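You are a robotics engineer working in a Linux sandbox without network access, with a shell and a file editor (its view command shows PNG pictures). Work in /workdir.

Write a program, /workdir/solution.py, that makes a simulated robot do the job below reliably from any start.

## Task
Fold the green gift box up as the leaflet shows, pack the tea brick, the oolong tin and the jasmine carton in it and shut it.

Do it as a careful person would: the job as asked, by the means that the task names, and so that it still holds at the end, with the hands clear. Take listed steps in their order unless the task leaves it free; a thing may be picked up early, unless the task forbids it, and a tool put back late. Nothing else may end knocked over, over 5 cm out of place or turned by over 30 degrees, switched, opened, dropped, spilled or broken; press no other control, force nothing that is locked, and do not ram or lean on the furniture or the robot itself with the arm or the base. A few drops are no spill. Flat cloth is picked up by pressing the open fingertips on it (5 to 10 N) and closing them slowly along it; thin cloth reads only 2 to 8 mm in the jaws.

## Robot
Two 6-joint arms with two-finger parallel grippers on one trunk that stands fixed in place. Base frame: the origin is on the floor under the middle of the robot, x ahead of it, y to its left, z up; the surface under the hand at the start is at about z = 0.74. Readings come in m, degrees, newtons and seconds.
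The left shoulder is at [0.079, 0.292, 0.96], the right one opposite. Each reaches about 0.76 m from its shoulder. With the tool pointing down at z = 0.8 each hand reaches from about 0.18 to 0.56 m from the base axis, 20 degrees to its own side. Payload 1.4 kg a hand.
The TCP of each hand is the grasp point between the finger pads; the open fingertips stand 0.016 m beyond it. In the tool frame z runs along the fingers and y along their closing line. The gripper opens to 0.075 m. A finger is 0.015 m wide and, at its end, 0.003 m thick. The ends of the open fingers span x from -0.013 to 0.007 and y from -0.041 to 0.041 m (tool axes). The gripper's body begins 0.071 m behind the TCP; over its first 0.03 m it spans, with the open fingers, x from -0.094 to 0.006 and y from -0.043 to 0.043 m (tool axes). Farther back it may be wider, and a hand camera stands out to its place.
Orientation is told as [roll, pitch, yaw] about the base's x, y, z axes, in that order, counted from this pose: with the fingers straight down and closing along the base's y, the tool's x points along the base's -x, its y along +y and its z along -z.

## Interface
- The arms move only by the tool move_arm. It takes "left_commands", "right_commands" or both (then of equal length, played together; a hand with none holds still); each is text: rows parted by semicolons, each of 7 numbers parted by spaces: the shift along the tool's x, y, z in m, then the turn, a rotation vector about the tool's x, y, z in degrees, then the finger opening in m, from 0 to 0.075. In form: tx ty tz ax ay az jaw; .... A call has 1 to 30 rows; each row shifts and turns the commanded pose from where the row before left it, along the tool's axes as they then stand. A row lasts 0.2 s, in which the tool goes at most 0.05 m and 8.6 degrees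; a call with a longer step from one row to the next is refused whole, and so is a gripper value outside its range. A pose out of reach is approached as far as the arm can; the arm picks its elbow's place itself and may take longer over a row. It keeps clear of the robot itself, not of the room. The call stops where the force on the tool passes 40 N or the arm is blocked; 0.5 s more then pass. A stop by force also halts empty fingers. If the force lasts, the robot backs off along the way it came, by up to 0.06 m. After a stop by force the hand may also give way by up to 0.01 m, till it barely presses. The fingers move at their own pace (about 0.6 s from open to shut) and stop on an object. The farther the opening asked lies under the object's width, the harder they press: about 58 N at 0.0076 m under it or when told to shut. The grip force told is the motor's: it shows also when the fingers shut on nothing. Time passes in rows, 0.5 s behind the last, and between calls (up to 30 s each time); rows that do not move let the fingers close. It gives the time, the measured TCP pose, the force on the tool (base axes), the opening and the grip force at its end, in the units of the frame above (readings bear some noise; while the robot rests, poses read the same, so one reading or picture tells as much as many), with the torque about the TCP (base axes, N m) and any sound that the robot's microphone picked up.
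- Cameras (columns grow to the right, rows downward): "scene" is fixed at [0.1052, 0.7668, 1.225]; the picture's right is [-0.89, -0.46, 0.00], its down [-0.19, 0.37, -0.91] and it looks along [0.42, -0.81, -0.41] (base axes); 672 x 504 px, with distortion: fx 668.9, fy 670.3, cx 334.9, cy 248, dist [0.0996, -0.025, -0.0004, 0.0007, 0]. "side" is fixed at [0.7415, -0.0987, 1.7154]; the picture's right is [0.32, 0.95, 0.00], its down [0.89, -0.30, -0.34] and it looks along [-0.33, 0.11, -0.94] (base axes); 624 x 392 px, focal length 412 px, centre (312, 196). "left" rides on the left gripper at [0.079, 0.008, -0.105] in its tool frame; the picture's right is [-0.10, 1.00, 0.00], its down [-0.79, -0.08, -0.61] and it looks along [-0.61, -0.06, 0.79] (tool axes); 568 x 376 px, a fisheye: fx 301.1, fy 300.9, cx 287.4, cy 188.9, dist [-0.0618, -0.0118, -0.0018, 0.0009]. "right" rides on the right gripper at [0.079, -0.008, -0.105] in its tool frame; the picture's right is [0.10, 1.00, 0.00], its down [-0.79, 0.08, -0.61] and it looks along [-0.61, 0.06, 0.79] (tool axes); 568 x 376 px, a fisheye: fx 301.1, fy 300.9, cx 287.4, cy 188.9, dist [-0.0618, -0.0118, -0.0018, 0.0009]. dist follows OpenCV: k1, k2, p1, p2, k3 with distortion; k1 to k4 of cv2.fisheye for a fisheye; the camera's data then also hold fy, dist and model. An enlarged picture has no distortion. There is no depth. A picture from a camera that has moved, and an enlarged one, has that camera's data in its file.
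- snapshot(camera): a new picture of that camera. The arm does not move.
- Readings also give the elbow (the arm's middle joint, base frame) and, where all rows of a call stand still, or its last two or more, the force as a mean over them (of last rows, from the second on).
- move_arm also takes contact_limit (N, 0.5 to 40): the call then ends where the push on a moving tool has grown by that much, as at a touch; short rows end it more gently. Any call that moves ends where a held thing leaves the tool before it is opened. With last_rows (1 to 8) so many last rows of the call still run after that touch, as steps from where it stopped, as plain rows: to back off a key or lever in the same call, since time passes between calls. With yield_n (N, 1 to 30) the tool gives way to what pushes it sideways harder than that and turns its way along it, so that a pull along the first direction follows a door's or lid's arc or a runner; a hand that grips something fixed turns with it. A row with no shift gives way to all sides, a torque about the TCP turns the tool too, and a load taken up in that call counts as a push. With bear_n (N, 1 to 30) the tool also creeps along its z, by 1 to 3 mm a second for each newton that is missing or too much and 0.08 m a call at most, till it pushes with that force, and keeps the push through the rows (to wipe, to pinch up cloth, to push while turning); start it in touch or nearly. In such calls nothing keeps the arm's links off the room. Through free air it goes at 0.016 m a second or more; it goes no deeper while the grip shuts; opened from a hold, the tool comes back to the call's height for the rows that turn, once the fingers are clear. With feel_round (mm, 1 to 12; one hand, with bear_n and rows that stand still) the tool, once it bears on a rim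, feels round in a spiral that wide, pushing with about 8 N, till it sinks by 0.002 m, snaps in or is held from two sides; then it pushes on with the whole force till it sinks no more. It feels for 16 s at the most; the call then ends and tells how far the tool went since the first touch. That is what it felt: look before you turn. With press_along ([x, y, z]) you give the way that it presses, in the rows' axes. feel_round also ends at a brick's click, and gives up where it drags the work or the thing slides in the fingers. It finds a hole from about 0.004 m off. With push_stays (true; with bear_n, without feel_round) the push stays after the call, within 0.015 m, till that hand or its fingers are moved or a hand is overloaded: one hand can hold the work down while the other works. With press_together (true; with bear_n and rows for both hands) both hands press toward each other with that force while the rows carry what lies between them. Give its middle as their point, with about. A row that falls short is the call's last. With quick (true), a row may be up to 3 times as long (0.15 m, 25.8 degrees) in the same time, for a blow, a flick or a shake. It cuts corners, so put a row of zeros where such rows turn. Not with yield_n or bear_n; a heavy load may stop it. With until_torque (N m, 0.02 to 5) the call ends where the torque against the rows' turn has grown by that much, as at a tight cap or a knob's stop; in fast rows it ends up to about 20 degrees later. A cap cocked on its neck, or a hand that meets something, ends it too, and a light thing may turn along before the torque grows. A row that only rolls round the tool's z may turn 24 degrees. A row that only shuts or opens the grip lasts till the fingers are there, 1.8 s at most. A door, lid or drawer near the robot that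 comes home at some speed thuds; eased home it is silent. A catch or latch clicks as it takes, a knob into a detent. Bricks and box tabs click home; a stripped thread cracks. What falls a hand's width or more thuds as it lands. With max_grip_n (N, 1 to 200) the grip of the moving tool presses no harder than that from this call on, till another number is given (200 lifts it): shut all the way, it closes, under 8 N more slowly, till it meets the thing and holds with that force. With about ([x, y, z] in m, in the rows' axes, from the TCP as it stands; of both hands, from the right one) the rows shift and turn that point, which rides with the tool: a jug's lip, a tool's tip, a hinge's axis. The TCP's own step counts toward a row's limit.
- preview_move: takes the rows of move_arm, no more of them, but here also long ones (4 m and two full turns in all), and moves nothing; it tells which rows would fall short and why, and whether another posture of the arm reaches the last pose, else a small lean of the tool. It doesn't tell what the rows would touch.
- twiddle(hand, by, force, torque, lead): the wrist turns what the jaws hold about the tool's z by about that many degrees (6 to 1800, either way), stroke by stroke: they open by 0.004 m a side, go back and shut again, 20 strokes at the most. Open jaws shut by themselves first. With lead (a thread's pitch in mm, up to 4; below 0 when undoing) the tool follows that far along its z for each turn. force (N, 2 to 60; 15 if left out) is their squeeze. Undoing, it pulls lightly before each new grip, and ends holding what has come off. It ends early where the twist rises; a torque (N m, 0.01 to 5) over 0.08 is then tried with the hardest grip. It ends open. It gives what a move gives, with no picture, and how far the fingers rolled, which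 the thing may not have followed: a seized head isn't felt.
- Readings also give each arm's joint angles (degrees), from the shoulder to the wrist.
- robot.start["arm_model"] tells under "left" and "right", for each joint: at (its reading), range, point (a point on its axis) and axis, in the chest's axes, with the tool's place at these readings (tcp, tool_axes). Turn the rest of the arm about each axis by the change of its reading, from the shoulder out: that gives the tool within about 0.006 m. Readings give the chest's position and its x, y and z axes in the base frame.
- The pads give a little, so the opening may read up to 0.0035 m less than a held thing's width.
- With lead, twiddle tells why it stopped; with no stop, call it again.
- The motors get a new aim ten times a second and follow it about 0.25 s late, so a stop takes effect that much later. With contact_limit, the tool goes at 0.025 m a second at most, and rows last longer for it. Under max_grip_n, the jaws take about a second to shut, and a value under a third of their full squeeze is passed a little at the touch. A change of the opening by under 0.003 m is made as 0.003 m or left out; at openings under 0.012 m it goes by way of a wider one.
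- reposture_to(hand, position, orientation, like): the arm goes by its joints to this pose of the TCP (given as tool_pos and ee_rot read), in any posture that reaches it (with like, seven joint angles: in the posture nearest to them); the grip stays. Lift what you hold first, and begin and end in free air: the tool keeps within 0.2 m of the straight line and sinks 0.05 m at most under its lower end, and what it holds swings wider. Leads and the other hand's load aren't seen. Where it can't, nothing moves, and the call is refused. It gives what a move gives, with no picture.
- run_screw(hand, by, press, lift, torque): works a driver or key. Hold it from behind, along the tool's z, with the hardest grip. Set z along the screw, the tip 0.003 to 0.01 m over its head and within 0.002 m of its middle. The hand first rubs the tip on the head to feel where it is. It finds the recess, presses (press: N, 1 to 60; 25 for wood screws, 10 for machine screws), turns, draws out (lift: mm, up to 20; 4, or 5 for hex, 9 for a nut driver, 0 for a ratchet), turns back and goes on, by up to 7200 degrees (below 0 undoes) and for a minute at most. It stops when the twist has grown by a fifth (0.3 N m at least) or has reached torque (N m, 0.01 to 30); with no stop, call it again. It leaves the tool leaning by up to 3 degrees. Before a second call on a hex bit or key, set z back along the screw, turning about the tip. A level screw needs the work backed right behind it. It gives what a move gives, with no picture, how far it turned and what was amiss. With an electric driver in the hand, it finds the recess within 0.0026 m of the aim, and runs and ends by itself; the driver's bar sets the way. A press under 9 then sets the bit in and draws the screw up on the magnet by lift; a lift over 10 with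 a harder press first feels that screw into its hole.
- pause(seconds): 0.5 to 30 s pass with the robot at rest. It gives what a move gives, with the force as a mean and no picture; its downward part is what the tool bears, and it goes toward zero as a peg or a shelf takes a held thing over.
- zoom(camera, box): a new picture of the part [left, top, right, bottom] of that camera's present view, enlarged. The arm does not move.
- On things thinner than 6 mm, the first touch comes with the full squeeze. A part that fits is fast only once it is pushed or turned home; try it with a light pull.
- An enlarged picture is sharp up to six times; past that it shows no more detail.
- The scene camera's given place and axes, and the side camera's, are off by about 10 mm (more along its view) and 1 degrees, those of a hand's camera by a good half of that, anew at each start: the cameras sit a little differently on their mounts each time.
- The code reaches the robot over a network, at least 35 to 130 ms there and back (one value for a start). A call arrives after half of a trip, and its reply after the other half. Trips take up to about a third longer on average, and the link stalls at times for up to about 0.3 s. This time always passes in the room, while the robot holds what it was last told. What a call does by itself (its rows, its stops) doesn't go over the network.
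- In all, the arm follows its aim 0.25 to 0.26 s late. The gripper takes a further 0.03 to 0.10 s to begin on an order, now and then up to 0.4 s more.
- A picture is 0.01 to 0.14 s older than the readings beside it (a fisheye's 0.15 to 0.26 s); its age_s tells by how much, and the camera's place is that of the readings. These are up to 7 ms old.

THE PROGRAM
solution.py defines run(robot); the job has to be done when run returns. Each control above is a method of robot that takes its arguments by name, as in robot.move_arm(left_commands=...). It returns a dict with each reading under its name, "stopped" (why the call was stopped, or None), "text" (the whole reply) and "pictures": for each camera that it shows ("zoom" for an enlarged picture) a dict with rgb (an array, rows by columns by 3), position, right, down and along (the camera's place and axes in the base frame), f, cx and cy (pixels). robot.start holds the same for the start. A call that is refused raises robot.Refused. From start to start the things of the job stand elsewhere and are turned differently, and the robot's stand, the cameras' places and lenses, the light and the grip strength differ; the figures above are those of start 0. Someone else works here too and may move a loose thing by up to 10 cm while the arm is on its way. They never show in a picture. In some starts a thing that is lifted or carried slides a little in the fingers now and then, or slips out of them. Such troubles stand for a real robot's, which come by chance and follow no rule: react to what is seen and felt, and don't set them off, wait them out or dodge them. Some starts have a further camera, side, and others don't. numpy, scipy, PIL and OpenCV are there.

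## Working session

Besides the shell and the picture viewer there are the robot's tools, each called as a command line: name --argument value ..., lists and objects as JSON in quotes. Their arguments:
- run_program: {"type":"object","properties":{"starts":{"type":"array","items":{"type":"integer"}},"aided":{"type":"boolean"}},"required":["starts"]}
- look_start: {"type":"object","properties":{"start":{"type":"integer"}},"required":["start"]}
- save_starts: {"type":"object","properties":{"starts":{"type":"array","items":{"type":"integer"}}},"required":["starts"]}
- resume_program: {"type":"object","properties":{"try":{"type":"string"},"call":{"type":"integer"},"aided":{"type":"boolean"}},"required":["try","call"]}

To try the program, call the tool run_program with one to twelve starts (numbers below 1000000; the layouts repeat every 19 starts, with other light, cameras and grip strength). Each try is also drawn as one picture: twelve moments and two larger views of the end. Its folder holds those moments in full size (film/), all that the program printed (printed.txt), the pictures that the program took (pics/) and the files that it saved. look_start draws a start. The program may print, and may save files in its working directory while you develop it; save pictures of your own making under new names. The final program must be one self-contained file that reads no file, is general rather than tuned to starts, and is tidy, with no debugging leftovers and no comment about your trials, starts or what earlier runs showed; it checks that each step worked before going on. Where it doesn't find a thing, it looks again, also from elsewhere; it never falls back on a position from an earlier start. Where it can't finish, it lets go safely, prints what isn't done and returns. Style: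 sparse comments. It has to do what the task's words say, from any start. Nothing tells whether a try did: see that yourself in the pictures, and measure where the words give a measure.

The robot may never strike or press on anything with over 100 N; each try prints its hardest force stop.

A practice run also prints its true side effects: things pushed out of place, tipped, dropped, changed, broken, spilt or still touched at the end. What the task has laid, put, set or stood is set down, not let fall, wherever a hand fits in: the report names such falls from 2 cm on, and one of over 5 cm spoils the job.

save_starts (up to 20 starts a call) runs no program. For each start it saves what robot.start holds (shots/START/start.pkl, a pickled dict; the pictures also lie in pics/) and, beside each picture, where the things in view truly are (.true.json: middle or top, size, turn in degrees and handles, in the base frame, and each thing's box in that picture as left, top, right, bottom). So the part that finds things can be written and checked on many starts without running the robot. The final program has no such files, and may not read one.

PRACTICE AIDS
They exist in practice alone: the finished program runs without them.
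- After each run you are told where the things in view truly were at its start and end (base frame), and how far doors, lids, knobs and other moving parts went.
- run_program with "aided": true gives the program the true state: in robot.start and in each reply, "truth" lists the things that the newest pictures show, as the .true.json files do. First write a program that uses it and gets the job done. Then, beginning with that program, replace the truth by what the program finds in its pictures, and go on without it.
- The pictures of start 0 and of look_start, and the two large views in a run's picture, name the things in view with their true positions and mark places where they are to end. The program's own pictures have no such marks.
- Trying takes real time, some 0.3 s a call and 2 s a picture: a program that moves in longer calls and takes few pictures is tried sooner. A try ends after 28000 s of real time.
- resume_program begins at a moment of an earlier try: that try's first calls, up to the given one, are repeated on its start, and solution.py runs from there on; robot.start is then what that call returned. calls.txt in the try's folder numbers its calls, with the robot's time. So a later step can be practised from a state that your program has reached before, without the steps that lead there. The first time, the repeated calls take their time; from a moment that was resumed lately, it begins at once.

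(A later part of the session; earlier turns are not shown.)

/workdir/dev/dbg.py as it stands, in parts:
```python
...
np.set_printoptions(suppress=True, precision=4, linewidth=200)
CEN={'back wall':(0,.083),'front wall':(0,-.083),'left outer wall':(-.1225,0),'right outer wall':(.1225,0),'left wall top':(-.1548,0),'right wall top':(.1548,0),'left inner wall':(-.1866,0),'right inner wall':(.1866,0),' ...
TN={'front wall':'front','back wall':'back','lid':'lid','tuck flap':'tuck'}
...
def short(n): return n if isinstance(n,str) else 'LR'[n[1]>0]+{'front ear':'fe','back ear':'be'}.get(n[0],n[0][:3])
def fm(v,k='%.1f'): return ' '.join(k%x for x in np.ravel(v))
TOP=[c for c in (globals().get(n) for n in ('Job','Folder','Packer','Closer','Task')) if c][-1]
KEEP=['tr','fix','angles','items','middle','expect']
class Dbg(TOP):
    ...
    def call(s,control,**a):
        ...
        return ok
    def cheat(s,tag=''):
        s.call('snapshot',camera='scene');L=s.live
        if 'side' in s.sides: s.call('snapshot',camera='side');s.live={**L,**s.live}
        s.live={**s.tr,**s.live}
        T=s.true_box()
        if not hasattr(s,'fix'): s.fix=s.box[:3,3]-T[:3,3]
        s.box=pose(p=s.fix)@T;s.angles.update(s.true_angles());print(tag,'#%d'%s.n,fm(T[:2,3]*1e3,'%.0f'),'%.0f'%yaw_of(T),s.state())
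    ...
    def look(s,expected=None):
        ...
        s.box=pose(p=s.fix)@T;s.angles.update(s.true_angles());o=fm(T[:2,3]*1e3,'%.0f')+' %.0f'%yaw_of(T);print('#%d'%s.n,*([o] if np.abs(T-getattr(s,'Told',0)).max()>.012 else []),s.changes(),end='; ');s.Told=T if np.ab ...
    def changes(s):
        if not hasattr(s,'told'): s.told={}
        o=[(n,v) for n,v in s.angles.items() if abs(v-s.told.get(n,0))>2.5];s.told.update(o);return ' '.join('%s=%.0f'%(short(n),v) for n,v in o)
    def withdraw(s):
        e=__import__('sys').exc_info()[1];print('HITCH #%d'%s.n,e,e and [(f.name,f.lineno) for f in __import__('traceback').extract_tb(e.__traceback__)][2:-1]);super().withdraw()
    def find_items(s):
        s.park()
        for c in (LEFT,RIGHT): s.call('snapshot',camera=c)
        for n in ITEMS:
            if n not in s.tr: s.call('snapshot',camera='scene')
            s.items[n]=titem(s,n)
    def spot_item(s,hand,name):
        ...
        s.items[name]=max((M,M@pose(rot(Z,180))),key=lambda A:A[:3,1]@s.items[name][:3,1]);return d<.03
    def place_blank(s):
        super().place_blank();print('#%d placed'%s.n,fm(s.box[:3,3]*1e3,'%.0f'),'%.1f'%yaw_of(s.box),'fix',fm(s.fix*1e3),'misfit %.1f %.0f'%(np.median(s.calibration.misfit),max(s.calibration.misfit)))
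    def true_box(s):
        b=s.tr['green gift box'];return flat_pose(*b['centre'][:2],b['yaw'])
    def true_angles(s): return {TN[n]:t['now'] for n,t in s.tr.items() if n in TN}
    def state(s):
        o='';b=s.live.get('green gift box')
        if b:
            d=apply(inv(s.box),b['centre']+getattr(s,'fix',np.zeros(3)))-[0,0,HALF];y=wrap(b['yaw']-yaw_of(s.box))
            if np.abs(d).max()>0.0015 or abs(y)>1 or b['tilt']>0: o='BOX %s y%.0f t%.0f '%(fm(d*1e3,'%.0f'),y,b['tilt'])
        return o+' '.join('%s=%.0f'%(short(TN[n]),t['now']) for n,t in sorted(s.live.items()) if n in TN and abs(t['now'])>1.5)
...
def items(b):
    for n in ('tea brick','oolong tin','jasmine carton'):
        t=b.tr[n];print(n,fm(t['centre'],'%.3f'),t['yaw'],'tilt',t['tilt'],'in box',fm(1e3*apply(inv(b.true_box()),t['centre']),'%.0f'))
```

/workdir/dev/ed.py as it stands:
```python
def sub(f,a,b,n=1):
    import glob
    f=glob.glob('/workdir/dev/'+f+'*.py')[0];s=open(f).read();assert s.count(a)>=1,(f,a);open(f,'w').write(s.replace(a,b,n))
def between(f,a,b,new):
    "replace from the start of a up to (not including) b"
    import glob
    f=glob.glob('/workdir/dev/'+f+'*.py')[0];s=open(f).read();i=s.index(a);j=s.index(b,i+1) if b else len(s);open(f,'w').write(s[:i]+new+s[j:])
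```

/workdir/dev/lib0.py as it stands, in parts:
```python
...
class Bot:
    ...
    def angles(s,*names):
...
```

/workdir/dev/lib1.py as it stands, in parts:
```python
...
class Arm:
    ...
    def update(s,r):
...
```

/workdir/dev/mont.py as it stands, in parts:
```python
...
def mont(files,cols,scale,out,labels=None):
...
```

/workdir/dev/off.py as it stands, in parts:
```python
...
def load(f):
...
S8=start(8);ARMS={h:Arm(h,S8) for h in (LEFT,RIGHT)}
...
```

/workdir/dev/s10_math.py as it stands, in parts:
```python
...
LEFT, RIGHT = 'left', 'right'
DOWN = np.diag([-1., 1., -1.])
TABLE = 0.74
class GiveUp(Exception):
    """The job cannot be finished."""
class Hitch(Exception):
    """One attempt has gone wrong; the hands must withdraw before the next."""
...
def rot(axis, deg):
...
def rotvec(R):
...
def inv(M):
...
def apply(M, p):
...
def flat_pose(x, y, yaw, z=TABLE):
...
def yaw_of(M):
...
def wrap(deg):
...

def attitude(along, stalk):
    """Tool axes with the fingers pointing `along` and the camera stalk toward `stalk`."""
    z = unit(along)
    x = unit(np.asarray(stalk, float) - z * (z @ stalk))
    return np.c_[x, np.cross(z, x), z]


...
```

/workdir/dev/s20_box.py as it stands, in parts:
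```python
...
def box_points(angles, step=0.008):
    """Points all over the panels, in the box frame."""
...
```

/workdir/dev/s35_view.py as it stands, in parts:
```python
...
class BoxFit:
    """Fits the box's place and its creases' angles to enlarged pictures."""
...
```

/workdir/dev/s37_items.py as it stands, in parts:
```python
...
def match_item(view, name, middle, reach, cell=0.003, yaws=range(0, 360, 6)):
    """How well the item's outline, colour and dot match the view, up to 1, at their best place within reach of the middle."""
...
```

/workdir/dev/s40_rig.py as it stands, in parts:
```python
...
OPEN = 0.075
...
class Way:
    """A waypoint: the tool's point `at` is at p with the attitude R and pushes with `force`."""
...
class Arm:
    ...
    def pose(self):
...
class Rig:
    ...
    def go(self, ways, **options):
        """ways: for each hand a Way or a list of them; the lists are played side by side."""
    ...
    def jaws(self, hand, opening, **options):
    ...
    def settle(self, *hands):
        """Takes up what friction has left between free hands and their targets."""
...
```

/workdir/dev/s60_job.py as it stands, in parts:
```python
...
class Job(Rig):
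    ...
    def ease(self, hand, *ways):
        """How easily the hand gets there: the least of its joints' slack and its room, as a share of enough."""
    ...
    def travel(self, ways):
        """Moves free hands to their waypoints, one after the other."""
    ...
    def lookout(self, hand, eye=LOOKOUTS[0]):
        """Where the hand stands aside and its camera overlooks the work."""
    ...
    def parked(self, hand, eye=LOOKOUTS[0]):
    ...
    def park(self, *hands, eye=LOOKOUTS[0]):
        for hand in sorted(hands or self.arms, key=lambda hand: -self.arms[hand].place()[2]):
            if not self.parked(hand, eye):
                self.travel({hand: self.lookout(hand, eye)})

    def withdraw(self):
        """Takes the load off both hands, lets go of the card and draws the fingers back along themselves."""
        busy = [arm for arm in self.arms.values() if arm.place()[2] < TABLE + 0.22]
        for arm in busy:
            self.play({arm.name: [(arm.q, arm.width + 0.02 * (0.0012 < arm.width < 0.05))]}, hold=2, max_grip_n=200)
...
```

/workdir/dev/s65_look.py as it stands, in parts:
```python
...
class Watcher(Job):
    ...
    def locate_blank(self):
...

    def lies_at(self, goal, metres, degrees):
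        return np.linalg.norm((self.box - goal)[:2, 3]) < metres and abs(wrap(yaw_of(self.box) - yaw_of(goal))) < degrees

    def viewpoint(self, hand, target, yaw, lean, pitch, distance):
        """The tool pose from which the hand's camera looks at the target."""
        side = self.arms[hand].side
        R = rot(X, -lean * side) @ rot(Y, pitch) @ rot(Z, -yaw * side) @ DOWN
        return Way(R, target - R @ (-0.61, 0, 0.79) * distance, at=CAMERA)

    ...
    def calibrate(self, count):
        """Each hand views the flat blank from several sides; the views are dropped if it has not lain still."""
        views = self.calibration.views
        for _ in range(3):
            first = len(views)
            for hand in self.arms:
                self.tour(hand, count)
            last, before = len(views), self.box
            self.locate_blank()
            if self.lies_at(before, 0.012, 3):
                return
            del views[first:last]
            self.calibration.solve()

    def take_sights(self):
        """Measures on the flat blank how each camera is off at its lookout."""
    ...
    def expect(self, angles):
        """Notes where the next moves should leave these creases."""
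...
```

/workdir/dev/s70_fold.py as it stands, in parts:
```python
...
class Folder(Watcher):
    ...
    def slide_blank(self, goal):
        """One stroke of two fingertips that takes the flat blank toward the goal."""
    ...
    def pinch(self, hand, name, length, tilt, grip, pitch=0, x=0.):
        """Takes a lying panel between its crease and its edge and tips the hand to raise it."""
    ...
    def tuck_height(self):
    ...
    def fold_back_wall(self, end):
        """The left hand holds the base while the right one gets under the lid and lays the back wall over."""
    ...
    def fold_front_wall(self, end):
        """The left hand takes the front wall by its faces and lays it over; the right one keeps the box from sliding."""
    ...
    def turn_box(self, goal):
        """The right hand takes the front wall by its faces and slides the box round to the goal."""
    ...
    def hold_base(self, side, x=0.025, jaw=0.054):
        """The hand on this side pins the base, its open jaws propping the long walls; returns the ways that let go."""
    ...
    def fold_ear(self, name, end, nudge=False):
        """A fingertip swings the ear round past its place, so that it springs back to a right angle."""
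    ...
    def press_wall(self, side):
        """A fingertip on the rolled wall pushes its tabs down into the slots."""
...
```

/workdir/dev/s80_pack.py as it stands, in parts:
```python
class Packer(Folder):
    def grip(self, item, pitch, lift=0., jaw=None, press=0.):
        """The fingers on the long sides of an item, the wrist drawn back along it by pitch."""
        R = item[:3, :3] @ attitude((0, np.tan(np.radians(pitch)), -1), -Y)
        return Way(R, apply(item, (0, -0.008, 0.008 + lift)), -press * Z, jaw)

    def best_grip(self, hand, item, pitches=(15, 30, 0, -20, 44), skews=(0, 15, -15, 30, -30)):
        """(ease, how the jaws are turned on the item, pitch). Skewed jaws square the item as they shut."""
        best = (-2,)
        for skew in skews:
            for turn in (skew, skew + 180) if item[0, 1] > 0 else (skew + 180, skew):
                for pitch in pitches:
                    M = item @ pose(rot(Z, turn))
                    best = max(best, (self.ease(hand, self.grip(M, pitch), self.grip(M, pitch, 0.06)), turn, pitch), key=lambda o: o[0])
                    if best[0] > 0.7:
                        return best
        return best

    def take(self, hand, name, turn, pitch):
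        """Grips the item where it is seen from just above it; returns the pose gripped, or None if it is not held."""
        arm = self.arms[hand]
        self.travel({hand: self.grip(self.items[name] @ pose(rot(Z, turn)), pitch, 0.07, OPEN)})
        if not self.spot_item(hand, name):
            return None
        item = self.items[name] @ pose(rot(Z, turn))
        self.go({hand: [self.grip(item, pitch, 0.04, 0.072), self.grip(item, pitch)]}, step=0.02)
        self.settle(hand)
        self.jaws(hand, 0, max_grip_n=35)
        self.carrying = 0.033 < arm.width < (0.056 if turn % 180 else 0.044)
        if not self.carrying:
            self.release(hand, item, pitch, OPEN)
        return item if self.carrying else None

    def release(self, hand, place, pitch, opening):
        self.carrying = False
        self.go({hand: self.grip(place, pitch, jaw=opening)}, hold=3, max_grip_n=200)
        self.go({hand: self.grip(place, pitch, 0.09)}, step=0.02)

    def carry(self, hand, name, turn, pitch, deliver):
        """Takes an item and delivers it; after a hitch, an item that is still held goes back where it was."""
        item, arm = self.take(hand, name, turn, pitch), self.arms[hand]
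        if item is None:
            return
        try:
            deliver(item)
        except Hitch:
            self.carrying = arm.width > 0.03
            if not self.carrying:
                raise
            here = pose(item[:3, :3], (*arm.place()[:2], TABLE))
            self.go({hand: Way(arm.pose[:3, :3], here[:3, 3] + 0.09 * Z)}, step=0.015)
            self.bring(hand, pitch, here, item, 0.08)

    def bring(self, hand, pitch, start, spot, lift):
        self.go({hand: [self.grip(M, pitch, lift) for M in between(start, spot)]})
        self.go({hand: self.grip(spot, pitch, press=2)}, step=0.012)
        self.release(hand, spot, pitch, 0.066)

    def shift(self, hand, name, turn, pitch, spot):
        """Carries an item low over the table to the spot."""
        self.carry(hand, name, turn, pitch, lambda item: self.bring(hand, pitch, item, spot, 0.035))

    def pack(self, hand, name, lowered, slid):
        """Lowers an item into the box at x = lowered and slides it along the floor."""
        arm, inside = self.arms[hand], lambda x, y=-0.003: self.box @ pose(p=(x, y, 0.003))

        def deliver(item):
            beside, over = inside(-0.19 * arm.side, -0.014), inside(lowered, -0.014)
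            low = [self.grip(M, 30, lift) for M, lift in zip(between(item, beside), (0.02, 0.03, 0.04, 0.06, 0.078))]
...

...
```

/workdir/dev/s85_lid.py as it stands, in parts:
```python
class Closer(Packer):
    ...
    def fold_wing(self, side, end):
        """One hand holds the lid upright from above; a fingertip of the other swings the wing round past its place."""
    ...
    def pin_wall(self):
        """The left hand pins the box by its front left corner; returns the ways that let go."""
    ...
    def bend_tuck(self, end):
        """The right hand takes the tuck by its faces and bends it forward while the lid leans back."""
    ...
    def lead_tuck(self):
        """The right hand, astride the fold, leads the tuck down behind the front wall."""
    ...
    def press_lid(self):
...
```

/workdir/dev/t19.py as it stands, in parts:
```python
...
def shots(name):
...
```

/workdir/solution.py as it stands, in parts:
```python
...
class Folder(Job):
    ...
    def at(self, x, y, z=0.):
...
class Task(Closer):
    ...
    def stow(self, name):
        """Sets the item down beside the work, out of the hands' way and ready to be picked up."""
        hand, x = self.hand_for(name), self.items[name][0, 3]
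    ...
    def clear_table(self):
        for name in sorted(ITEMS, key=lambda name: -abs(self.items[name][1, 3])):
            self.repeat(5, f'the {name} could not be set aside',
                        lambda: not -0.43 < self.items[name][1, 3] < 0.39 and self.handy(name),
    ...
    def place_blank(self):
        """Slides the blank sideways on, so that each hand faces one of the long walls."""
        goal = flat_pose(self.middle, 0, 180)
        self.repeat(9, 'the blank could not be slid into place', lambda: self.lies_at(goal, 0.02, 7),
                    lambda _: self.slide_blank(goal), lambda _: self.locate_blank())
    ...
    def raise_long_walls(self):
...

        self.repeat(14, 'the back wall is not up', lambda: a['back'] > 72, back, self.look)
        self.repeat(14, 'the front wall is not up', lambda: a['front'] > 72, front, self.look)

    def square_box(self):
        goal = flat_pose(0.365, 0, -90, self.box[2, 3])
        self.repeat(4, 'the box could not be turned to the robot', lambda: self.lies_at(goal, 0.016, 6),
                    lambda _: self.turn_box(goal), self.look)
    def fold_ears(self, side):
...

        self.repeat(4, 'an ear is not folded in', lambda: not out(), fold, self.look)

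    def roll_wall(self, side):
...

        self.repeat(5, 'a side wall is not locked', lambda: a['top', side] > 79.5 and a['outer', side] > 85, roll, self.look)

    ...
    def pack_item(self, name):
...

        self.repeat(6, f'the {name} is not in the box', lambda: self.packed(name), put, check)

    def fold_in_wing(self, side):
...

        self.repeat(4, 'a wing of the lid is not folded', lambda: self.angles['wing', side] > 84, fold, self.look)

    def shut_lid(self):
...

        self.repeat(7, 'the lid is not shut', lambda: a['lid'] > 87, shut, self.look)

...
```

```bash
cd /workdir/dev; python3 - <<'E'
from ed import *
between('s65','    def lies_at','    def viewpoint','')
sub('s65','self.lies_at(before, 0.012, 3)','close_to(self.box, before, 0.012, 3)')
sub('s10','def attitude(','''def close_to(A, B, metres, degrees):
    return np.linalg.norm((A - B)[:2, 3]) < metres and abs(wrap(yaw_of(A) - yaw_of(B))) < degrees


def attitude(''')
sub('s60','''            if not self.parked(hand, eye):
                self.travel({hand: self.lookout(hand, eye)})
''','''            if not self.parked(hand, eye):
                try:
                    self.travel({hand: self.lookout(hand, eye)})
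                except Hitch:
                    self.withdraw()
                    self.travel({hand: self.lookout(hand, eye)})
''')
between('s80','class Packer','\n\ndef between(','''class Packer(Folder):
    def grip(self, item, pitch, lift=0., jaw=None, press=0.):
        """The fingers on the long sides of an item, the wrist drawn back along it by pitch."""
        R = item[:3, :3] @ attitude((0, np.tan(np.radians(pitch)), -1), -Y)
        return Way(R, apply(item, (0, -0.008, 0.007 + lift)), -press * Z, jaw)

    def hover(self, item, pitch):
        """Above the item, where the hand's camera sees it whole."""
        return self.grip(item @ pose(p=(0, -0.05 * np.tan(np.radians(pitch)), 0)), pitch, 0.075, OPEN)

    def best_grip(self, hand, item, pitches=(15, 30, 0, -20, 44), skews=(0, 15, -15, 30, -30)):
        """(ease, how the jaws are turned on the item, pitch). Skewed jaws square the item as they shut."""
        best = (-2,)
        for skew in skews:
            for turn in (skew, skew + 180) if item[0, 1] > 0 else (skew + 180, skew):
                for pitch in pitches:
                    M = item @ pose(rot(Z, turn))
                    best = max(best, (self.ease(hand, self.grip(M, pitch), self.hover(M, pitch)), turn, pitch), key=lambda o: o[0])
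                    if best[0] > 0.7:
                        return best
        return best

    def hand_for(self, name):
        return LEFT if self.items[name][1, 3] > 0 else RIGHT

    def approach(self, name, turn, pitch):
        """Hovers over the item until it is seen to lie right there; tells whether it is."""
        hand = self.hand_for(name)
        for _ in range(4):
            thought = self.items[name]
            self.travel({hand: self.hover(thought @ pose(rot(Z, turn)), pitch)})
            if not self.spot_item(hand, name):
                break
            if close_to(self.items[name], thought, 0.01, 10):
                return True
        return False

    def find_again(self, name):
        with suppress(Hitch):
            if self.approach(name, *self.best_grip(self.hand_for(name), self.items[name])[1:]):
                return
        self.find_items([name])

    def release(self, hand, place, pitch, opening):
        self.carrying = False
        self.go({hand: self.grip(place, pitch, jaw=opening)}, hold=3, max_grip_n=200)
        self.go({hand: self.grip(place, pitch, 0.09)}, step=0.02)

    def carry(self, name, turn, pitch, deliver):
        """Takes an item and delivers it; after a hitch, an item that is still held goes back where it was."""
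        hand = self.hand_for(name)
        if not self.approach(name, turn, pitch):
            return
        item, arm = self.items[name] @ pose(rot(Z, turn)), self.arms[hand]
        self.go({hand: [self.grip(item, pitch, 0.04, 0.072), self.grip(item, pitch)]}, step=0.02)
        self.settle(hand)
        self.jaws(hand, 0, max_grip_n=35)
        if not 0.033 < arm.width < (0.056 if turn % 180 else 0.044):
            return self.release(hand, item, pitch, OPEN)
        try:
            self.carrying = True
            deliver(hand, item)
        except Hitch:
            self.call('pause', seconds=1)
            self.carrying = arm.width > 0.03
            if not self.carrying:
                raise
            here = pose(item[:3, :3], (*arm.place()[:2], TABLE))
            self.go({hand: Way(arm.pose[:3, :3], here[:3, 3] + 0.11 * Z)}, step=0.015)
            self.bring(hand, pitch, here, item, 0.1)

    def bring(self, hand, pitch, start, spot, lift):
        self.go({hand: [self.grip(M, pitch, lift) for M in between(start, spot)]})
        self.go({hand: self.grip(spot, pitch, press=2)}, step=0.012)
        self.release(hand, spot, pitch, 0.066)

    def shift(self, name, turn, pitch, spot):
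        """Carries an item low over the table to the spot."""
        def deliver(hand, item):
            self.bring(hand, pitch, item, spot, 0.04)
            self.items[name] = spot

        self.carry(name, turn, pitch, deliver)

    def pack(self, name, lowered, slid):
        """Lowers an item into the box at x = lowered and slides it along the floor."""
        inside = lambda x, y=-0.003: self.box @ pose(p=(x, y, 0.003))

        def deliver(hand, item):
            arm = self.arms[hand]
            beside, over = inside(-0.19 * arm.side, -0.014), inside(lowered, -0.01)
            low = [self.grip(M, 30, lift) for M, lift in zip(between(item, beside), (0.025, 0.035, 0.045, 0.07, 0.098))]
            self.go({hand: low + [self.grip(M, 30, 0.098) for M in between(beside, over)[1:]]})
            self.go({hand: self.grip(inside(lowered), 30, 0.075)}, step=0.012)
            self.settle(hand)
            self.go({hand: self.grip(inside(lowered), 30, 0.003)}, step=0.012)
            if arm.place()[2] > self.box[2, 3] + 0.024:
                raise Hitch('the item does not go down into the box')
            place = inside(slid, 0.006)
            self.go({hand: [self.grip(place, 30, 0.002), self.grip(place, 30, press=2)]}, step=0.008)
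            self.release(hand, place, 30, 0.046)

        self.carry(name, self.best_grip(self.hand_for(name), self.items[name], [30], [0])[1], 30, deliver)
''')
E
cat > s90_task.py <<'E'
GRIPS = 16, 12, 22
ITEMS = {'tea brick': (-0.03, -0.03), 'oolong tin': (0.03, -0.003), 'jasmine carton': (0.046, 0.044)}


class Task(Closer):
    def __init__(self, robot):
        super().__init__(robot)
        self.middle = 0.38

    def repeat(self, tries, what, done, attempt, check=None):
        """Attempts a step, and looks at the outcome, until it is done."""
        for count in range(tries):
            if done():
                return
            try:
                attempt(count)
            except Hitch:
                self.withdraw()
            (check or self.look)()
        if not done():
            raise GiveUp(what)

    def survey(self):
        self.locate_blank()
        self.calibrate(3)
        self.middle = np.clip(apply(self.box, box_points({}))[:, 0].max() - 0.225, 0.355, 0.405)
        self.find_items(ITEMS)

    def room(self, spot, name):
        return min(np.linalg.norm((M - spot)[:2, 3]) for other, M in self.items.items() if other != name)

    def handy(self, name):
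        item = self.items[name]
        return abs(item[1, 3]) > 0.2 and self.best_grip(self.hand_for(name), item, [30], [0])[0] > 0.7

    def stow(self, name):
        """Sets the item down beside the work, out of the hands' way and ready to be picked up."""
        hand, x = self.hand_for(name), self.items[name][0, 3]
        side, (_, turn, pitch) = self.arms[hand].side, self.best_grip(hand, self.items[name])
        row = 0.41 if side > 0 else -0.455
        spots = [flat_pose(far, row + side * y, -90) for far in np.arange(0.37, 0.52, 0.02) for y in (0, 0.03, 0.06, -0.12)]
        spots.sort(key=lambda M: abs(M[1, 3] - row) + 0.2 * abs(M[0, 3] - x) - 10 * min(self.room(M, name), 0.1))
        spot = next((M for M in spots if self.ease(hand, self.grip(M, pitch), self.grip(M, pitch, 0.09)) > 0.35), spots[0])
        self.shift(name, turn, pitch, spot)

    def clear_table(self):
        for name in sorted(ITEMS, key=lambda name: -abs(self.items[name][1, 3])):
            self.repeat(6, f'the {name} could not be set aside',
                        lambda: not -0.43 < self.items[name][1, 3] < 0.385 and self.handy(name),
                        lambda _: self.stow(name), lambda: self.find_again(name))

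    def place_blank(self):
        """Slides the blank sideways on, so that each hand faces one of the long walls."""
        goal = flat_pose(self.middle, 0, 180)
        slide = lambda *within: self.repeat(14, 'the blank could not be slid into place', lambda: close_to(self.box, goal, *within),
                                            lambda _: self.slide_blank(goal), self.locate_blank)
        self.locate_blank()
        slide(0.02, 7)
        self.calibrate(7)
        slide(0.03, 10)
        self.take_sights()
        self.look()

    def raise_long_walls(self):
        a = self.angles

        def back(count):
            if a['back'] < 42 and self.tuck_height() < (0.0095 if count < 6 else 0.007):
                self.expect({'tuck': a['tuck'] + 6})
                self.pinch(RIGHT, 'tuck', 0.0508, 25 if count else 18, GRIPS[count % 3])
            else:
                self.expect({'back': 57 if a['back'] < 42 else 85})
                self.fold_back_wall(162)

        def front(count):
            if a['front'] < 20:
                self.expect({'front': a['front'] + 8})
                self.pinch(LEFT, 'front', 0.0575, 30 if count else 18, GRIPS[count % 3], 15 if count else 0, 0.02)
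            else:
                self.expect({'front': 88})
                self.fold_front_wall(155 if a['front'] < 45 else 162)

        self.repeat(14, 'the back wall is not up', lambda: a['back'] > 72, back)
        self.repeat(14, 'the front wall is not up', lambda: a['front'] > 72, front)

    def square_box(self):
        goal = flat_pose(0.365, 0, -90, self.box[2, 3])
        self.repeat(4, 'the box could not be turned to the robot', lambda: close_to(self.box, goal, 0.016, 6), lambda _: self.turn_box(goal))

    def fold_ears(self, side):
        out = lambda: [name for name in (('back ear', side), ('front ear', side)) if self.angles[name] < 72]

        def fold(count):
            self.square_box()
            self.expect(dict.fromkeys(out(), 87))
            let_go = self.hold_base(-side)
            for ear in out():
                self.fold_ear(ear, 155 + 3 * count)
            self.go(let_go)

        self.repeat(4, 'an ear is not folded in', lambda: not out(), fold)

    def roll_wall(self, side):
        a, self.clicks = self.angles, 0
        rolled = {('outer', side): 90, ('top', side): 84, ('inner', side): 96, ('front ear', side): 90, ('back ear', side): 90}
        standing = lambda: a['outer', side] > 80 and a['top', side] + a['inner', side] > 160

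        def roll(_):
            self.square_box()
            self.expect({**rolled, 'front': 90, 'back': 90})
            self.press_wall(side) if standing() else self.roll(side)
            if self.clicks >= 2:
                self.fix(rolled)

        self.repeat(6, 'a side wall is not locked', lambda: self.clicks >= 2 and standing(), roll)

    def packed(self, name):
        return (np.abs(apply(inv(self.box), self.items[name][:3, 3])[:2]) < (0.075, 0.04)).all()

    def pack_item(self, name):
        def put(_):
            self.square_box()
            self.pack(name, *ITEMS[name]) if self.handy(name) else self.stow(name)

        def check():
            self.look()
            if not (any(self.note_item(name, view, self.at(0, 0, 0.003), 0.07) for view in self.close_views) and self.packed(name)):
                self.find_again(name)

        self.fix({'front': 90, 'back': 90})
        self.repeat(7, f'the {name} is not in the box', lambda: self.packed(name), put, check)

    def fold_in_wing(self, side):
        def fold(count):
            self.square_box()
            self.expect({('wing', side): 91})
            self.fold_wing(side, 158 + 4 * count)

        self.repeat(4, 'a wing of the lid is not folded', lambda: self.angles['wing', side] > 84, fold)
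        self.fix({('wing', side): 91})

    def shut_lid(self):
        a = self.angles

        def shut(count):
            if a['lid'] < 8:
                self.square_box()
            bent = a['tuck'] > 56
            self.expect({'lid': 90, 'tuck': 90} if bent else {'lid': -13, 'tuck': 65})
            if a['lid'] > 58 and a['tuck'] > 85:
                return self.press_lid()
            let_go = self.pin_wall()
            self.lead_tuck() if bent else self.bend_tuck(120 + 4 * count)
            self.go(let_go)

        self.repeat(7, 'the lid is not shut', lambda: a['lid'] > 87, shut)

    def steps(self):
        return ([self.survey, self.clear_table, self.place_blank, self.raise_long_walls, self.square_box]
                + [lambda side=side, step=step: step(side) for step in (self.fold_ears, self.roll_wall) for side in (1, -1)]
                + [lambda name=name: self.pack_item(name) for name in ITEMS]
                + [lambda side=side: self.fold_in_wing(side) for side in (1, -1)] + [self.shut_lid])


E
cp dbg.py old/dbg_truth.py
python3 - <<'E'
from ed import *
between('dbg','    def cheat(s','    def changes(s)','''    def look(s):
        t=time.process_time();n=s.n;s.fits=[];super().look();s.log[-1]['looked']=dict(box=s.box,angles=dict(s.angles));ag=max(f.agreement for f in FITS[-3:]);FITS.clear();o=['#%d'%s.n]
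        if np.abs(s.box-getattr(s,'Told',0)).max()>.015: o+=[fm(s.box[:2,3]*1e3,'%.0f'),'%.0f'%yaw_of(s.box)];s.Told=s.box
        o+=[s.changes()]+['ag%.2f'%ag]*int(ag<.8)+['AGAIN']*(sum(e['control']=='zoom' for e in s.log if e['n']>n)>2)
        if s.tr:
            T=s.true_box();A=s.true_angles()
            if not hasattr(s,'fix0'): s.fix0=s.box[:3,3]-T[:3,3];o+=['fix',fm(s.fix0*1e3,'%.0f')]
            e=np.r_[(s.box[:2,3]-T[:2,3]-s.fix0[:2])*1e3,wrap(yaw_of(s.box)-yaw_of(T))]
            if np.abs(e).max()>3: o+=['ERR',fm(e)]
            o+=['%s!%.0f/%.0f'%(short(k),s.angles[k],v) for k,v in A.items() if abs(s.angles[k]-v)>(12 if k[0] in('top','inner') else 8 if k[0] in('front ear','back ear') else 4)]
        print(*[x for x in o if x],end='; ')
    def note_item(s,name,view,near,reach):
        ok=super().note_item(name,view,near,reach)
        if not ok and reach>.1: print('#%d UNSEEN %s %.2f'%(s.n,name[:3],match_item(view,name,near,reach)[0]),end='; ')
        return ok
    def find_items(s,names):
        n=s.n;super().find_items(names);print('#%d found(%d)'%(s.n,s.n-n),*[x[:3]+(' '+fm(1e3*(s.items[x][:2,3]-s.tr[x]['centre'][:2]),'%.0f') if x in s.tr else '') for x in names],end='; ')
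    def carry(s,name,turn,pitch,deliver): print('#%d take %s %d/%d'%(s.n,name[:3],turn,pitch),end='; ');return super().carry(name,turn,pitch,deliver)
    def pack_item(s,name):
        super().pack_item(name);M=inv(s.box)@s.items[name];print('in',fm(M[:2,3]*1e3,'%.0f'),end='; ')
''')
between('dbg','    def find_items(s):\n        s.park()','    def place_blank','')
between('dbg','    def place_blank','    def true_box','''    def place_blank(s):
        super().place_blank();print('misfit %.1f %.0f sights'%(np.median(s.calibration.misfit),max(s.calibration.misfit)),*['%.0f/%.1f'%(np.linalg.norm(M[:3,3])*1e3,np.degrees(np.linalg.norm(rotvec(M[:3,:3])))) for M in s.sights.values()])
''')
sub('dbg',"KEEP=['tr','fix','angles','items','middle','expect']","""KEEP=['tr','fix0','angles','items','middle','hoped','loose','sights','clicks']
FITS=[];_solve=BoxFit.solve
def _s(f,*a): FITS.append(f);return _solve(f,*a)
BoxFit.solve=_s""")
sub('dbg',"getattr(s,'fix',np.zeros(3)))-[0","getattr(s,'fix0',np.zeros(3)))-[0")
sub('xlib',"        t=b.tr[n];print","        if n not in b.tr: continue\n        t=b.tr[n];print")
E
cat > t45.py <<'E'
from off import *
j=Task(type('R',(),dict(start=S8)))
for h,row in ((LEFT,.41),(RIGHT,-.455)):
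    print(h,[round(j.best_grip(h,flat_pose(x,row,-90),[30],[0])[0],2) for x in np.arange(.33,.56,.02)])
    a=j.arms[h];print([round(j.ease(h,j.lookout(h,e)),2) for e in LOOKOUTS],[round(j.ease(h,Way(DOWN,(x,y*a.side,TABLE+.25))),2) for y,x in ((0.38, 0.3), (0.38, 0.48), (0.14, 0.3), (0.14, 0.48))])
    print([round(j.ease(h,j.grip(flat_pose(.365,y*a.side,-90),30,.101)),2) for y in (-.05,0,.1,.19)])
for i in range(19):
    T={}
    for f in glob.glob(f'/workdir/shots/{i}/pics/*.true.json'):
        x=json.load(open(f));x=x if isinstance(x,list) else x.get('things',x.get('truth'));T.update({t['name']:t for t in x})
    print(i,*['%.1f %d/%d |'%j.best_grip(LEFT if T[n]['centre'][1]>0 else RIGHT,flat_pose(*T[n]['centre'][:2],T[n]['yaw'])) for n in ITEMS],end='   ')
E
python3 t45.py
```

```text
left [np.float64(0.66), np.float64(0.84), 1, 1, 1, 1, 1, 1, 1, 1, 1, 1]
[1, np.float64(0.23)] [np.float64(0.75), np.float64(0.23), np.float64(0.62), np.float64(0.23)]
[1, 1, 1, 1]
right [1, 1, 1, 1, 1, 1, 1, 1, 1, 1, 1, 1]
[1, np.float64(0.23)] [np.float64(0.75), np.float64(0.23), np.float64(0.62), np.float64(0.23)]
[1, 1, 1, 1]
0 1.0 180/15 | 1.0 0/15 | 1.0 180/15 |   1 1.0 0/15 | 1.0 0/15 | 1.0 180/15 |   2 1.0 180/-20 | 1.0 180/0 | 1.0 0/15 |   3 1.0 0/15 | 1.0 0/15 | 1.0 0/15 |   4 1.0 180/-20 | 1.0 180/15 | 1.0 180/-20 |   5 1.0 180/15 | 0.8 180/0 | 1.0 180/15 |   6 1.0 0/15 | 1.0 0/15 | 1.0 0/15 |   7 0.9 0/0 | 1.0 180/15 | 1.0 0/15 |   8 1.0 0/15 | 1.0 180/15 | 1.0 0/15 |   9 1.0 180/15 | 1.0 0/15 | 1.0 0/0 |   10 1.0 180/15 | 1.0 0/15 | 0.8 195/-20 |   11 1.0 0/15 | 1.0 180/15 | 1.0 180/15 |   12 1.0 0/15 | 1.0 180/15 | 1.0 0/15 |   13 1.0 180/15 | 1.0 180/15 | 1.0 0/15 |   14 1.0 180/15 | 1.0 180/15 | 1.0 0/15 |   15 1.0 0/15 | 1.0 0/15 | 1.0 0/15 |   16 1.0 0/15 | 0.8 15/0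 | 1.0 180/15 |   17 1.0 0/-20 | 1.0 180/15 | 1.0 0/15 |   18 1.0 15/44 | 1.0 180/15 | 1.0 0/15 |   Traceback (most recent call last):
  File "<stdin>", line 32, in <module>
  File "/workdir/dev/ed.py", line 3, in sub
    f=glob.glob('/workdir/dev/'+f+'*.py')[0];s=open(f).read();assert s.count(a)>=1,(f,a);open(f,'w').write(s.replace(a,b,n))
                                                                     ^^^^^^^^^^^^^
AssertionError: ('/workdir/dev/xlib.py', '        t=b.tr[n];print')
```

```bash
cd /workdir/dev; cat > xlib.py <<'E'
def items(b):
    for n in ('tea brick','oolong tin','jasmine carton'):
        if n in b.tr: t=b.tr[n];print(n[:3],'tilt',t['tilt'],'in box',fm(1e3*apply(inv(b.true_box()),t['centre']),'%.0f'),end='; ')
E
cat > x10.py <<'E'
def main(b):
    for i,step in enumerate(b.steps()):
        if i>=FROM: step()
    print('DONE',b.n,'cpu %.0f'%time.process_time());items(b)
FROM=0
E
tail -8 dbg.py | cut -c1-160; ./mk.sh x10.py; python3 -m pyflakes ../solution.py 2>/dev/null | head
```

```text
    try: main(b)
    except (GiveUp,Hitch) as e: print('GIVEUP',e,[(f.name,f.lineno) for f in __import__('traceback').extract_tb(e.__traceback__)][1:])
    finally: b.save()
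def titem(b,n):
    t=b.tr[n];return flat_pose(*(np.array(t['centre'])+getattr(b,'fix',np.zeros(3)))[:2],t['yaw'])
def items(b):
    for n in ('tea brick','oolong tin','jasmine carton'):
        t=b.tr[n];print(n,fm(t['centre'],'%.3f'),t['yaw'],'tilt',t['tilt'],'in box',fm(1e3*apply(inv(b.true_box()),t['centre']),'%.0f'))
```

run_program --starts '[20,25]' --aided true

```text
start 20: the program ran to its end; ended at 1054 s after 632 calls; force stops 0; side effects: none; picture: runs/077_start20/film.png
truly, at the start (base frame, m): green gift box middle [0.416, -0.169, 0.741], turned 175.0 degrees; tea brick middle [0.422, 0.198, 0.75], turned -94.0 degrees; green gift box inside top [0.415, -0.173, 0.743], turned 175.0 degrees; oolong tin middle [0.396, 0.279, 0.751], turned -149.0 degrees; jasmine carton middle [0.462, -0.5, 0.751], turned 97.0 degrees; green gift box right back ear middle [0.296, -0.241, 0.741], turned to 0.0 degrees (shut 90.0, open 0.0); green gift box right lid wing middle [0.299, -0.325, 0.741], turned to 0.0 degrees (shut 90.0, open 0.0); green gift box back wall middle [0.409, -0.252, 0.741], turned to -0.0 degrees (shut 90.0, open 0.0); green gift box lid middle [0.402, -0.333, 0.741], turned to -0.0 degrees (shut 90.0, open 0.0); green gift box right front ear middle [0.309, -0.078, 0.741], turned to -0.0 degrees (shut 90.0, open 0.0); green gift box right outer wall middle [0.294, -0.159, 0.741], turned to -0.0 degrees (shut 90.0, open 0.0); green gift box right wall top middle [0.261, -0.156, 0.741], turned to 0.0 degrees (shut 90.0, open 0.0); green gift box right inner wall middle [0.23, -0.153, 0.741], turned to 0.0 degrees (shut 90.0, open 0.0); green gift box front wall middle [0.423, -0.087, 0.741], turned to 0.0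 degrees (shut 90.0, open 0.0); green gift box tuck flap middle [0.395, -0.41, 0.741], turned to -0.0 degrees (shut 90.0, open 0.0); green gift box left lid wing middle [0.505, -0.342, 0.741], turned to 0.0 degrees (shut 90.0, open 0.0)
truly, at the end (base frame, m): green gift box middle [0.367, -0.005, 0.741], turned -86.0 degrees; tea brick middle [0.376, 0.045, 0.753], turned -99.0 degrees; green gift box inside top [0.371, -0.004, 0.743], turned -86.0 degrees; oolong tin middle [0.376, 0.002, 0.754], turned -95.0 degrees; jasmine carton middle [0.37, -0.049, 0.754], turned 94.0 degrees; green gift box right wall top middle [0.373, -0.095, 0.8], turned to 82.5 degrees (shut 90.0, open 0.0); green gift box left wall top middle [0.362, 0.085, 0.8], turned to 81.9 degrees (shut 90.0, open 0.0); green gift box right front ear middle [0.343, -0.097, 0.769], turned to 89.5 degrees (shut 90.0, open 0.0); green gift box right outer wall middle [0.374, -0.098, 0.771], turned to 89.6 degrees (shut 90.0, open 0.0); green gift box right lid wing middle [0.374, -0.084, 0.776], turned to 96.2 degrees (shut 90.0, open 0.0); green gift box right inner wall middle [0.373, -0.091, 0.772], turned to 96.7 degrees (shut 90.0, open 0.0); green gift box left outer wall middle [0.361, 0.089, 0.771], turned to 89.6 degrees (shut 90.0, open 0.0); green gift box left lid wing middle [0.363, 0.077, 0.776], turned to 91.4 degrees (shut 90.0, open 0.0); green gift box left front ear middle [0.331, 0.083, 0.769], turned to 89.5 degrees (shut 90.0, open 0.0); green gift box left inner wall middle [0.362, 0.082, 0.772], turned to 97.4 degrees (shut 90.0, open 0.0); green gift box right back ear middle [0.403, -0.093, 0.769], turned to 89.5 degrees (shut 90.0, open 0.0)
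truly, parts that move: green gift box right back ear turns from 90 (shut) to 0 (open) degrees: 0 at the start, -51.2 to 152.6 on the way, 89.5 at the end; green gift box right lid wing turns from 90 (shut) to 0 (open) degrees: 0 at the start, 0 to 162.8 on the way, 96.2 at the end; green gift box back wall turns from 90 (shut) to 0 (open) degrees: -0 at the start, -0 to 152.8 on the way, 91 at the end; green gift box lid turns from 90 (shut) to 0 (open) degrees: -0 at the start, -32.5 to 91.5 on the way, 91.5 at the end; green gift box right front ear turns from 90 (shut) to 0 (open) degrees: -0 at the start, -28.8 to 145.4 on the way, 89.5 at the end; green gift box right outer wall turns from 90 (shut) to 0 (open) degrees: -0 at the start, -0 to 90.5 on the way, 89.6 at the end; green gift box right wall top turns from 90 (shut) to 0 (open) degrees: 0 at the start, 0 to 99.2 on the way, 82.5 at the end; green gift box right inner wall turns from 90 (shut) to 0 (open) degrees: 0 at the start, 0 to 98.8 on the way, 96.7 at the end
#13 left hand out of reach, approached as far as the arm can: row 5 (row 5: the arm would meet the other arm; short by 0.011 m and 8.0; #36 found(5) tea 0 -3 ool 4 -4 jas -15 4; #36 take ool 0/15; #49 take tea 0/15; #139 404 -10 -179 fix -1 -4 -1; misfit 1.2 4 sights 2/0.4 3/0.2
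#155 tuck=5; #171 tuck=10; #187 tuck=18; #204 back=58 tuck=20; #233 back=91 tuck=15 Lbe=-27 Rbe=-26; #249 front=6; #265 403 -1 180 front=13 back=78 lid=-3 ag0.76; #281 front=21; #309 front=89 back=75 Lfe=-12 Rfe=-13 Lbe=-23 Rbe=-22; #322 368 -2 -90; #347 front=79 Rfe=88 Rbe=92; #372 front=76 tuck=18 Lfe=92 Lbe=89; #398 click, click; #411 front=89 back=88 Rout=91 Rtop=84 Rinn=96; #442 click, click; #452 Lout=90 Ltop=84 Linn=96; #452 take tea 0/30; #471; in -34 12; #471 take ool 0/30; #490; in -2 9; #490 take jas 180/30; #512 368 -7 -88; in 48 2; #535 tuck=9 Rwin=98; #558 Lwin=93 Rwin=91 ag0.80 Rwin!91/96; HITCH #562 None None
HITCH #568 None None
#594 lid=-11 tuck=64 Rwin!91/96; HITCH #598 None None
#632 369 -8 -87 lid=93 tuck=88 ag0.72 Rwin!91/96; DONE 632 cpu 111
tea tilt 0 in box -49 12 13; ool tilt 0 in box -6 9 14; jas tilt 0 in box 44 -0 14;

start 25: the program ran to its end; ended at 1144 s after 685 calls; force stops 1, the hardest at 40 N; side effects: none; picture: runs/077_start25/film.png
truly, at the start (base frame, m): green gift box middle [0.408, -0.1, 0.741], turned 159.0 degrees; tea brick middle [0.309, 0.184, 0.75], turned -125.0 degrees; green gift box inside top [0.407, -0.103, 0.743], turned 159.0 degrees; oolong tin middle [0.491, 0.21, 0.751], turned -126.0 degrees; jasmine carton middle [0.468, -0.433, 0.751], turned -38.0 degrees; green gift box back wall middle [0.378, -0.177, 0.741], turned to -0.0 degrees (shut 90.0, open 0.0); green gift box lid middle [0.349, -0.253, 0.741], turned to -0.0 degrees (shut 90.0, open 0.0); green gift box right front ear middle [0.332, 0.018, 0.741], turned to -0.0 degrees (shut 90.0, open 0.0); green gift box right inner wall middle [0.234, -0.032, 0.741], turned to 0.0 degrees (shut 90.0, open 0.0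); green gift box left lid wing middle [0.445, -0.291, 0.741], turned to 0.0 degrees (shut 90.0, open 0.0); green gift box right wall top middle [0.264, -0.044, 0.741], turned to 0.0 degrees (shut 90.0, open 0.0); green gift box left back ear middle [0.485, -0.217, 0.741], turned to 0.0 degrees (shut 90.0, open 0.0); green gift box right outer wall middle [0.294, -0.055, 0.741], turned to -0.0 degrees (shut 90.0, open 0.0); green gift box right lid wing middle [0.252, -0.216, 0.741], turned to 0.0 degrees (shut 90.0, open 0.0); green gift box tuck flap middle [0.321, -0.325, 0.741], turned to -0.0 degrees (shut 90.0, open 0.0); green gift box right back ear middle [0.273, -0.135, 0.741], turned to 0.0 degrees (shut 90.0, open 0.0)
truly, at the end (base frame, m): green gift box middle [0.376, -0.017, 0.741], turned -88.0 degrees; tea brick middle [0.382, 0.035, 0.753], turned -97.0 degrees; oolong tin middle [0.388, -0.01, 0.754], turned -97.0 degrees; jasmine carton middle [0.382, -0.062, 0.754], turned -88.0 degrees; green gift box right wall top middle [0.378, -0.107, 0.8], turned to 87.6 degrees (shut 90.0, open 0.0); green gift box left wall top middle [0.373, 0.073, 0.8], turned to 81.1 degrees (shut 90.0, open 0.0); green gift box right front ear middle [0.348, -0.108, 0.769], turned to 89.5 degrees (shut 90.0, open 0.0); green gift box right outer wall middle [0.379, -0.11, 0.771], turned to 89.5 degrees (shut 90.0, open 0.0); green gift box right lid wing middle [0.379, -0.097, 0.776], turned to 94.1 degrees (shut 90.0, open 0.0); green gift box right inner wall middle [0.378, -0.103, 0.771], turned to 91.7 degrees (shut 90.0, open 0.0); green gift box left outer wall middle [0.373, 0.077, 0.771], turned to 89.6 degrees (shut 90.0, open 0.0); green gift box left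 lid wing middle [0.374, 0.063, 0.776], turned to 95.1 degrees (shut 90.0, open 0.0); green gift box left inner wall middle [0.373, 0.07, 0.772], turned to 98.1 degrees (shut 90.0, open 0.0); green gift box left front ear middle [0.342, 0.072, 0.769], turned to 89.5 degrees (shut 90.0, open 0.0); green gift box right back ear middle [0.408, -0.106, 0.769], turned to 89.5 degrees (shut 90.0, open 0.0); green gift box left back ear middle [0.403, 0.074, 0.769], turned to 89.5 degrees (shut 90.0, open 0.0)
truly, parts that move: green gift box back wall turns from 90 (shut) to 0 (open) degrees: -0 at the start, -0 to 146.7 on the way, 91 at the end; green gift box lid turns from 90 (shut) to 0 (open) degrees: -0 at the start, -31.6 to 91.5 on the way, 91.5 at the end; green gift box right front ear turns from 90 (shut) to 0 (open) degrees: -0 at the start, -23.9 to 145.3 on the way, 89.5 at the end; green gift box right inner wall turns from 90 (shut) to 0 (open) degrees: 0 at the start, 0 to 111.6 on the way, 91.7 at the end; green gift box left lid wing turns from 90 (shut) to 0 (open) degrees: 0 at the start, 0 to 163.2 on the way, 95.1 at the end; green gift box right wall top turns from 90 (shut) to 0 (open) degrees: 0 at the start, 0 to 92.3 on the way, 87.6 at the end; green gift box left back ear turns from 90 (shut) to 0 (open) degrees: 0 at the start, -27.9 to 153.8 on the way, 89.5 at the end; green gift box right outer wall turns from 90 (shut) to 0 (open) degrees: -0 at the start, -0 to 90.5 on the way, 89.5 at the end
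#13 left hand out of reach, approached as far as the arm can: row 5 (row 5: the arm would meet the other arm; short by 0.008 m and 8.0; #14 left hand out of reach, approached as far as the arm can: row 1 (row 1: the arm would meet the other arm; short by 0.005 m and 7.0; #37 found(5) tea -20 1 ool -21 9 jas -12 15; #37 take jas 0/15; #53 take ool 0/15; #67 take ool 0/15; #80 take tea 0/0; #117 left hand out of reach, approached as far as the arm can: row 5 (row 5: the arm would meet the other arm; short by 0.009 m and 7.0; #166 381 -15 177 fix -18 8 0; misfit 1.0 8 sights 2/0.2 2/0.2
#182; #198 tuck=5; #214 tuck=14; #231 back=54 lid=4 Rbe=-7; #258 back=86 lid=0 Lbe=-14 Rbe=-14; #274; #290 front=12 back=77; #306 380 -26 176 front=21; #334 front=88 back=72 lid=-3 Lfe=-10 Rfe=-11; #347 367 -5 -90; #372 front=77 tuck=17 Lfe=-2 Rfe=88 Rbe=89 Lfe!-2/-11; #397 Lfe=91 Lbe=93; #445 front=90 back=84 lid=0 Rout=91 Rtop=84 Rinn=96; #449 click, click; #456 back=88 tuck=15; #483 click, click; #493 Lbe=90 Lout=91 Ltop=84 Linn=96; #493 take tea 0/30; #512; in -32 1; #512 take ool 0/30; #531; #534 UNSEEN ool 0.08; #563 found(29) ool -17 9; in -2 7; #563 take jas 0/30; #583 364 -10 -88; in 47 5; #606 tuck=7 Rwin=95; #629 Lwin=98 Rwin=91; #653 lid=-10 tuck=64 Lwin=91 Lwin!91/97; #685 359 -10 -87 lid=93 tuck=88 ag0.71 Lwin!91/95; DONE 685 cpu 112
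tea tilt 0 in box -52 8 13; ool tilt 0 in box -7 12 14; jas tilt 0 in box 45 4 14;
```

```bash
cd /workdir/dev; ./tr.sh 077_start20 558 604 | cut -c1-120; cat > pv.py <<'E'
from t19 import *
# pv.py COLS SCALE run:call ...
ims=[];lab=[];C={}
for a in sys.argv[3:]:
    r,ks=a.split(':');S=C.setdefault(r,shots(r)[1])
    for k in ks.split(','):
        lo,hi=(k.split('-')*2)[:2]
        for e,f in S:
            if int(lo)<=e['n']<=int(hi): ims.append(f);lab.append(str(e['n']))
mont(ims,int(sys.argv[1]),float(sys.argv[2]),'/workdir/view/a.png',lab)
E
python3 pv.py 4 0.75 077_start25:530,531,511,512,582,583,684,685
```

```text
#559 pin:1606 l -89 -38 113 f 1 0 -1 g0 | BOX -0 -0 -0 y1 t0
#560 pin:1607 l -90 -40 71 f 3 0 -3 g0 | 
#561 pin:1608 l -92 -43 65 f 3 0 -2 g0 | 
#562 pin:1609 l -134 -59 15 f 2 0 -3 g0 | 
#563 withdraw:954 l -136 -61 15 f 1 0 -1 g0 | 
#564 withdraw:957 l -162 -60 94 f 1 0 0 g0 | 
#565 pin:1606 l -91 -42 113 f 4 0 -2 g0 | 
#566 pin:1607 l -89 -40 69 f 3 0 -2 g0 | 
#567 pin:1608 l -87 -43 66 f 3 0 -2 g0 | 
#568 pin:1609 l -98 -43 54 f 3 0 -18 g0 | BOX -0 -0 1 y1 t0
#569 withdraw:954 l -101 -46 54 f 2 1 -2 g0 | BOX -0 -0 -0 y1 t0
#570 withdraw:957 l -137 -47 126 f 1 0 0 g0 | 
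#571 pin:1606 l -87 -39 115 f 5 0 -3 g0 | 
#572 pin:1607 l -88 -40 69 f 4 0 -3 g0 | 
#573 pin:1608 l -83 -43 68 f 4 0 -3 g0 | 
#574 pin:1609 l -91 -43 57 f 3 0 -18 g0 | 
#575 bend_tuck:1621 r 18 43 237 f -1 0 0 g45 | 
#576 bend_tuck:1622 r 17 50 190 f -1 0 -1 g45 | 
#577 bend_tuck:1623 r 19 52 186 f -1 0 0 g45 | 
#578 bend_tuck:1624 r 20 53 187 f -1 0 0 g2 | 
#579 bend_tuck:1625 r 21 41 178 f -2 6 -2 g2 | BOX -1 2 -0 y2 t0 tuck=62
#580 follow:1591 r 20 59 172 f -2 7 -2 g2 | BOX -1 2 -0 y3 t0 lid=-8 tuck=83
#581 follow:1591 r 20 75 167 f -2 10 -4 g2 |  lid=-14 tuck=92
#582 follow:1591 r 20 91 160 f -1 10 -4 g2 |  back=84 lid=-22 tuck=101
#583 follow:1591 r 20 106 150 f 0 10 -5 g2 |  lid=-32 tuck=111
#585 bend_tuck:1628 r 19 52 177 f 1 0 0 g2 | BOX -0 1 1 y1 t0 lid=-9 tuck=67
#586 bend_tuck:1629 r 25 6 201 f -1 2 -1 g35 | BOX 1 1 -0 y1 t0 back=90 Linn=97 lid=-12 tuck=65
#587 shut:1826 l -205 -42 122 f 3 1 -2 g0 | 
#595 pin:1606 l -90 -37 114 f 2 0 -2 g0 | 
#596 pin:1607 l -91 -39 71 f 3 0 -3 g0 | 
#597 pin:1608 l -90 -42 67 f 4 0 -3 g0 | 
#598 pin:1609 l -135 -59 15 f 2 0 -3 g0 | 
#599 withdraw:954 l -138 -61 15 f 1 0 -1 g0 | 
#600 withdraw:957 l -165 -59 92 f 1 0 1 g0 | 
#601 pin:1606 l -90 -41 111 f 2 0 -1 g0 | 
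#602 pin:1607 l -88 -39 69 f 3 0 -2 g0 | 
#603 pin:1608 l -86 -43 67 f 3 0 -2 g0 | 
#604 pin:1609 l -94 -44 55 f 2 0 -17 g0 | 
```

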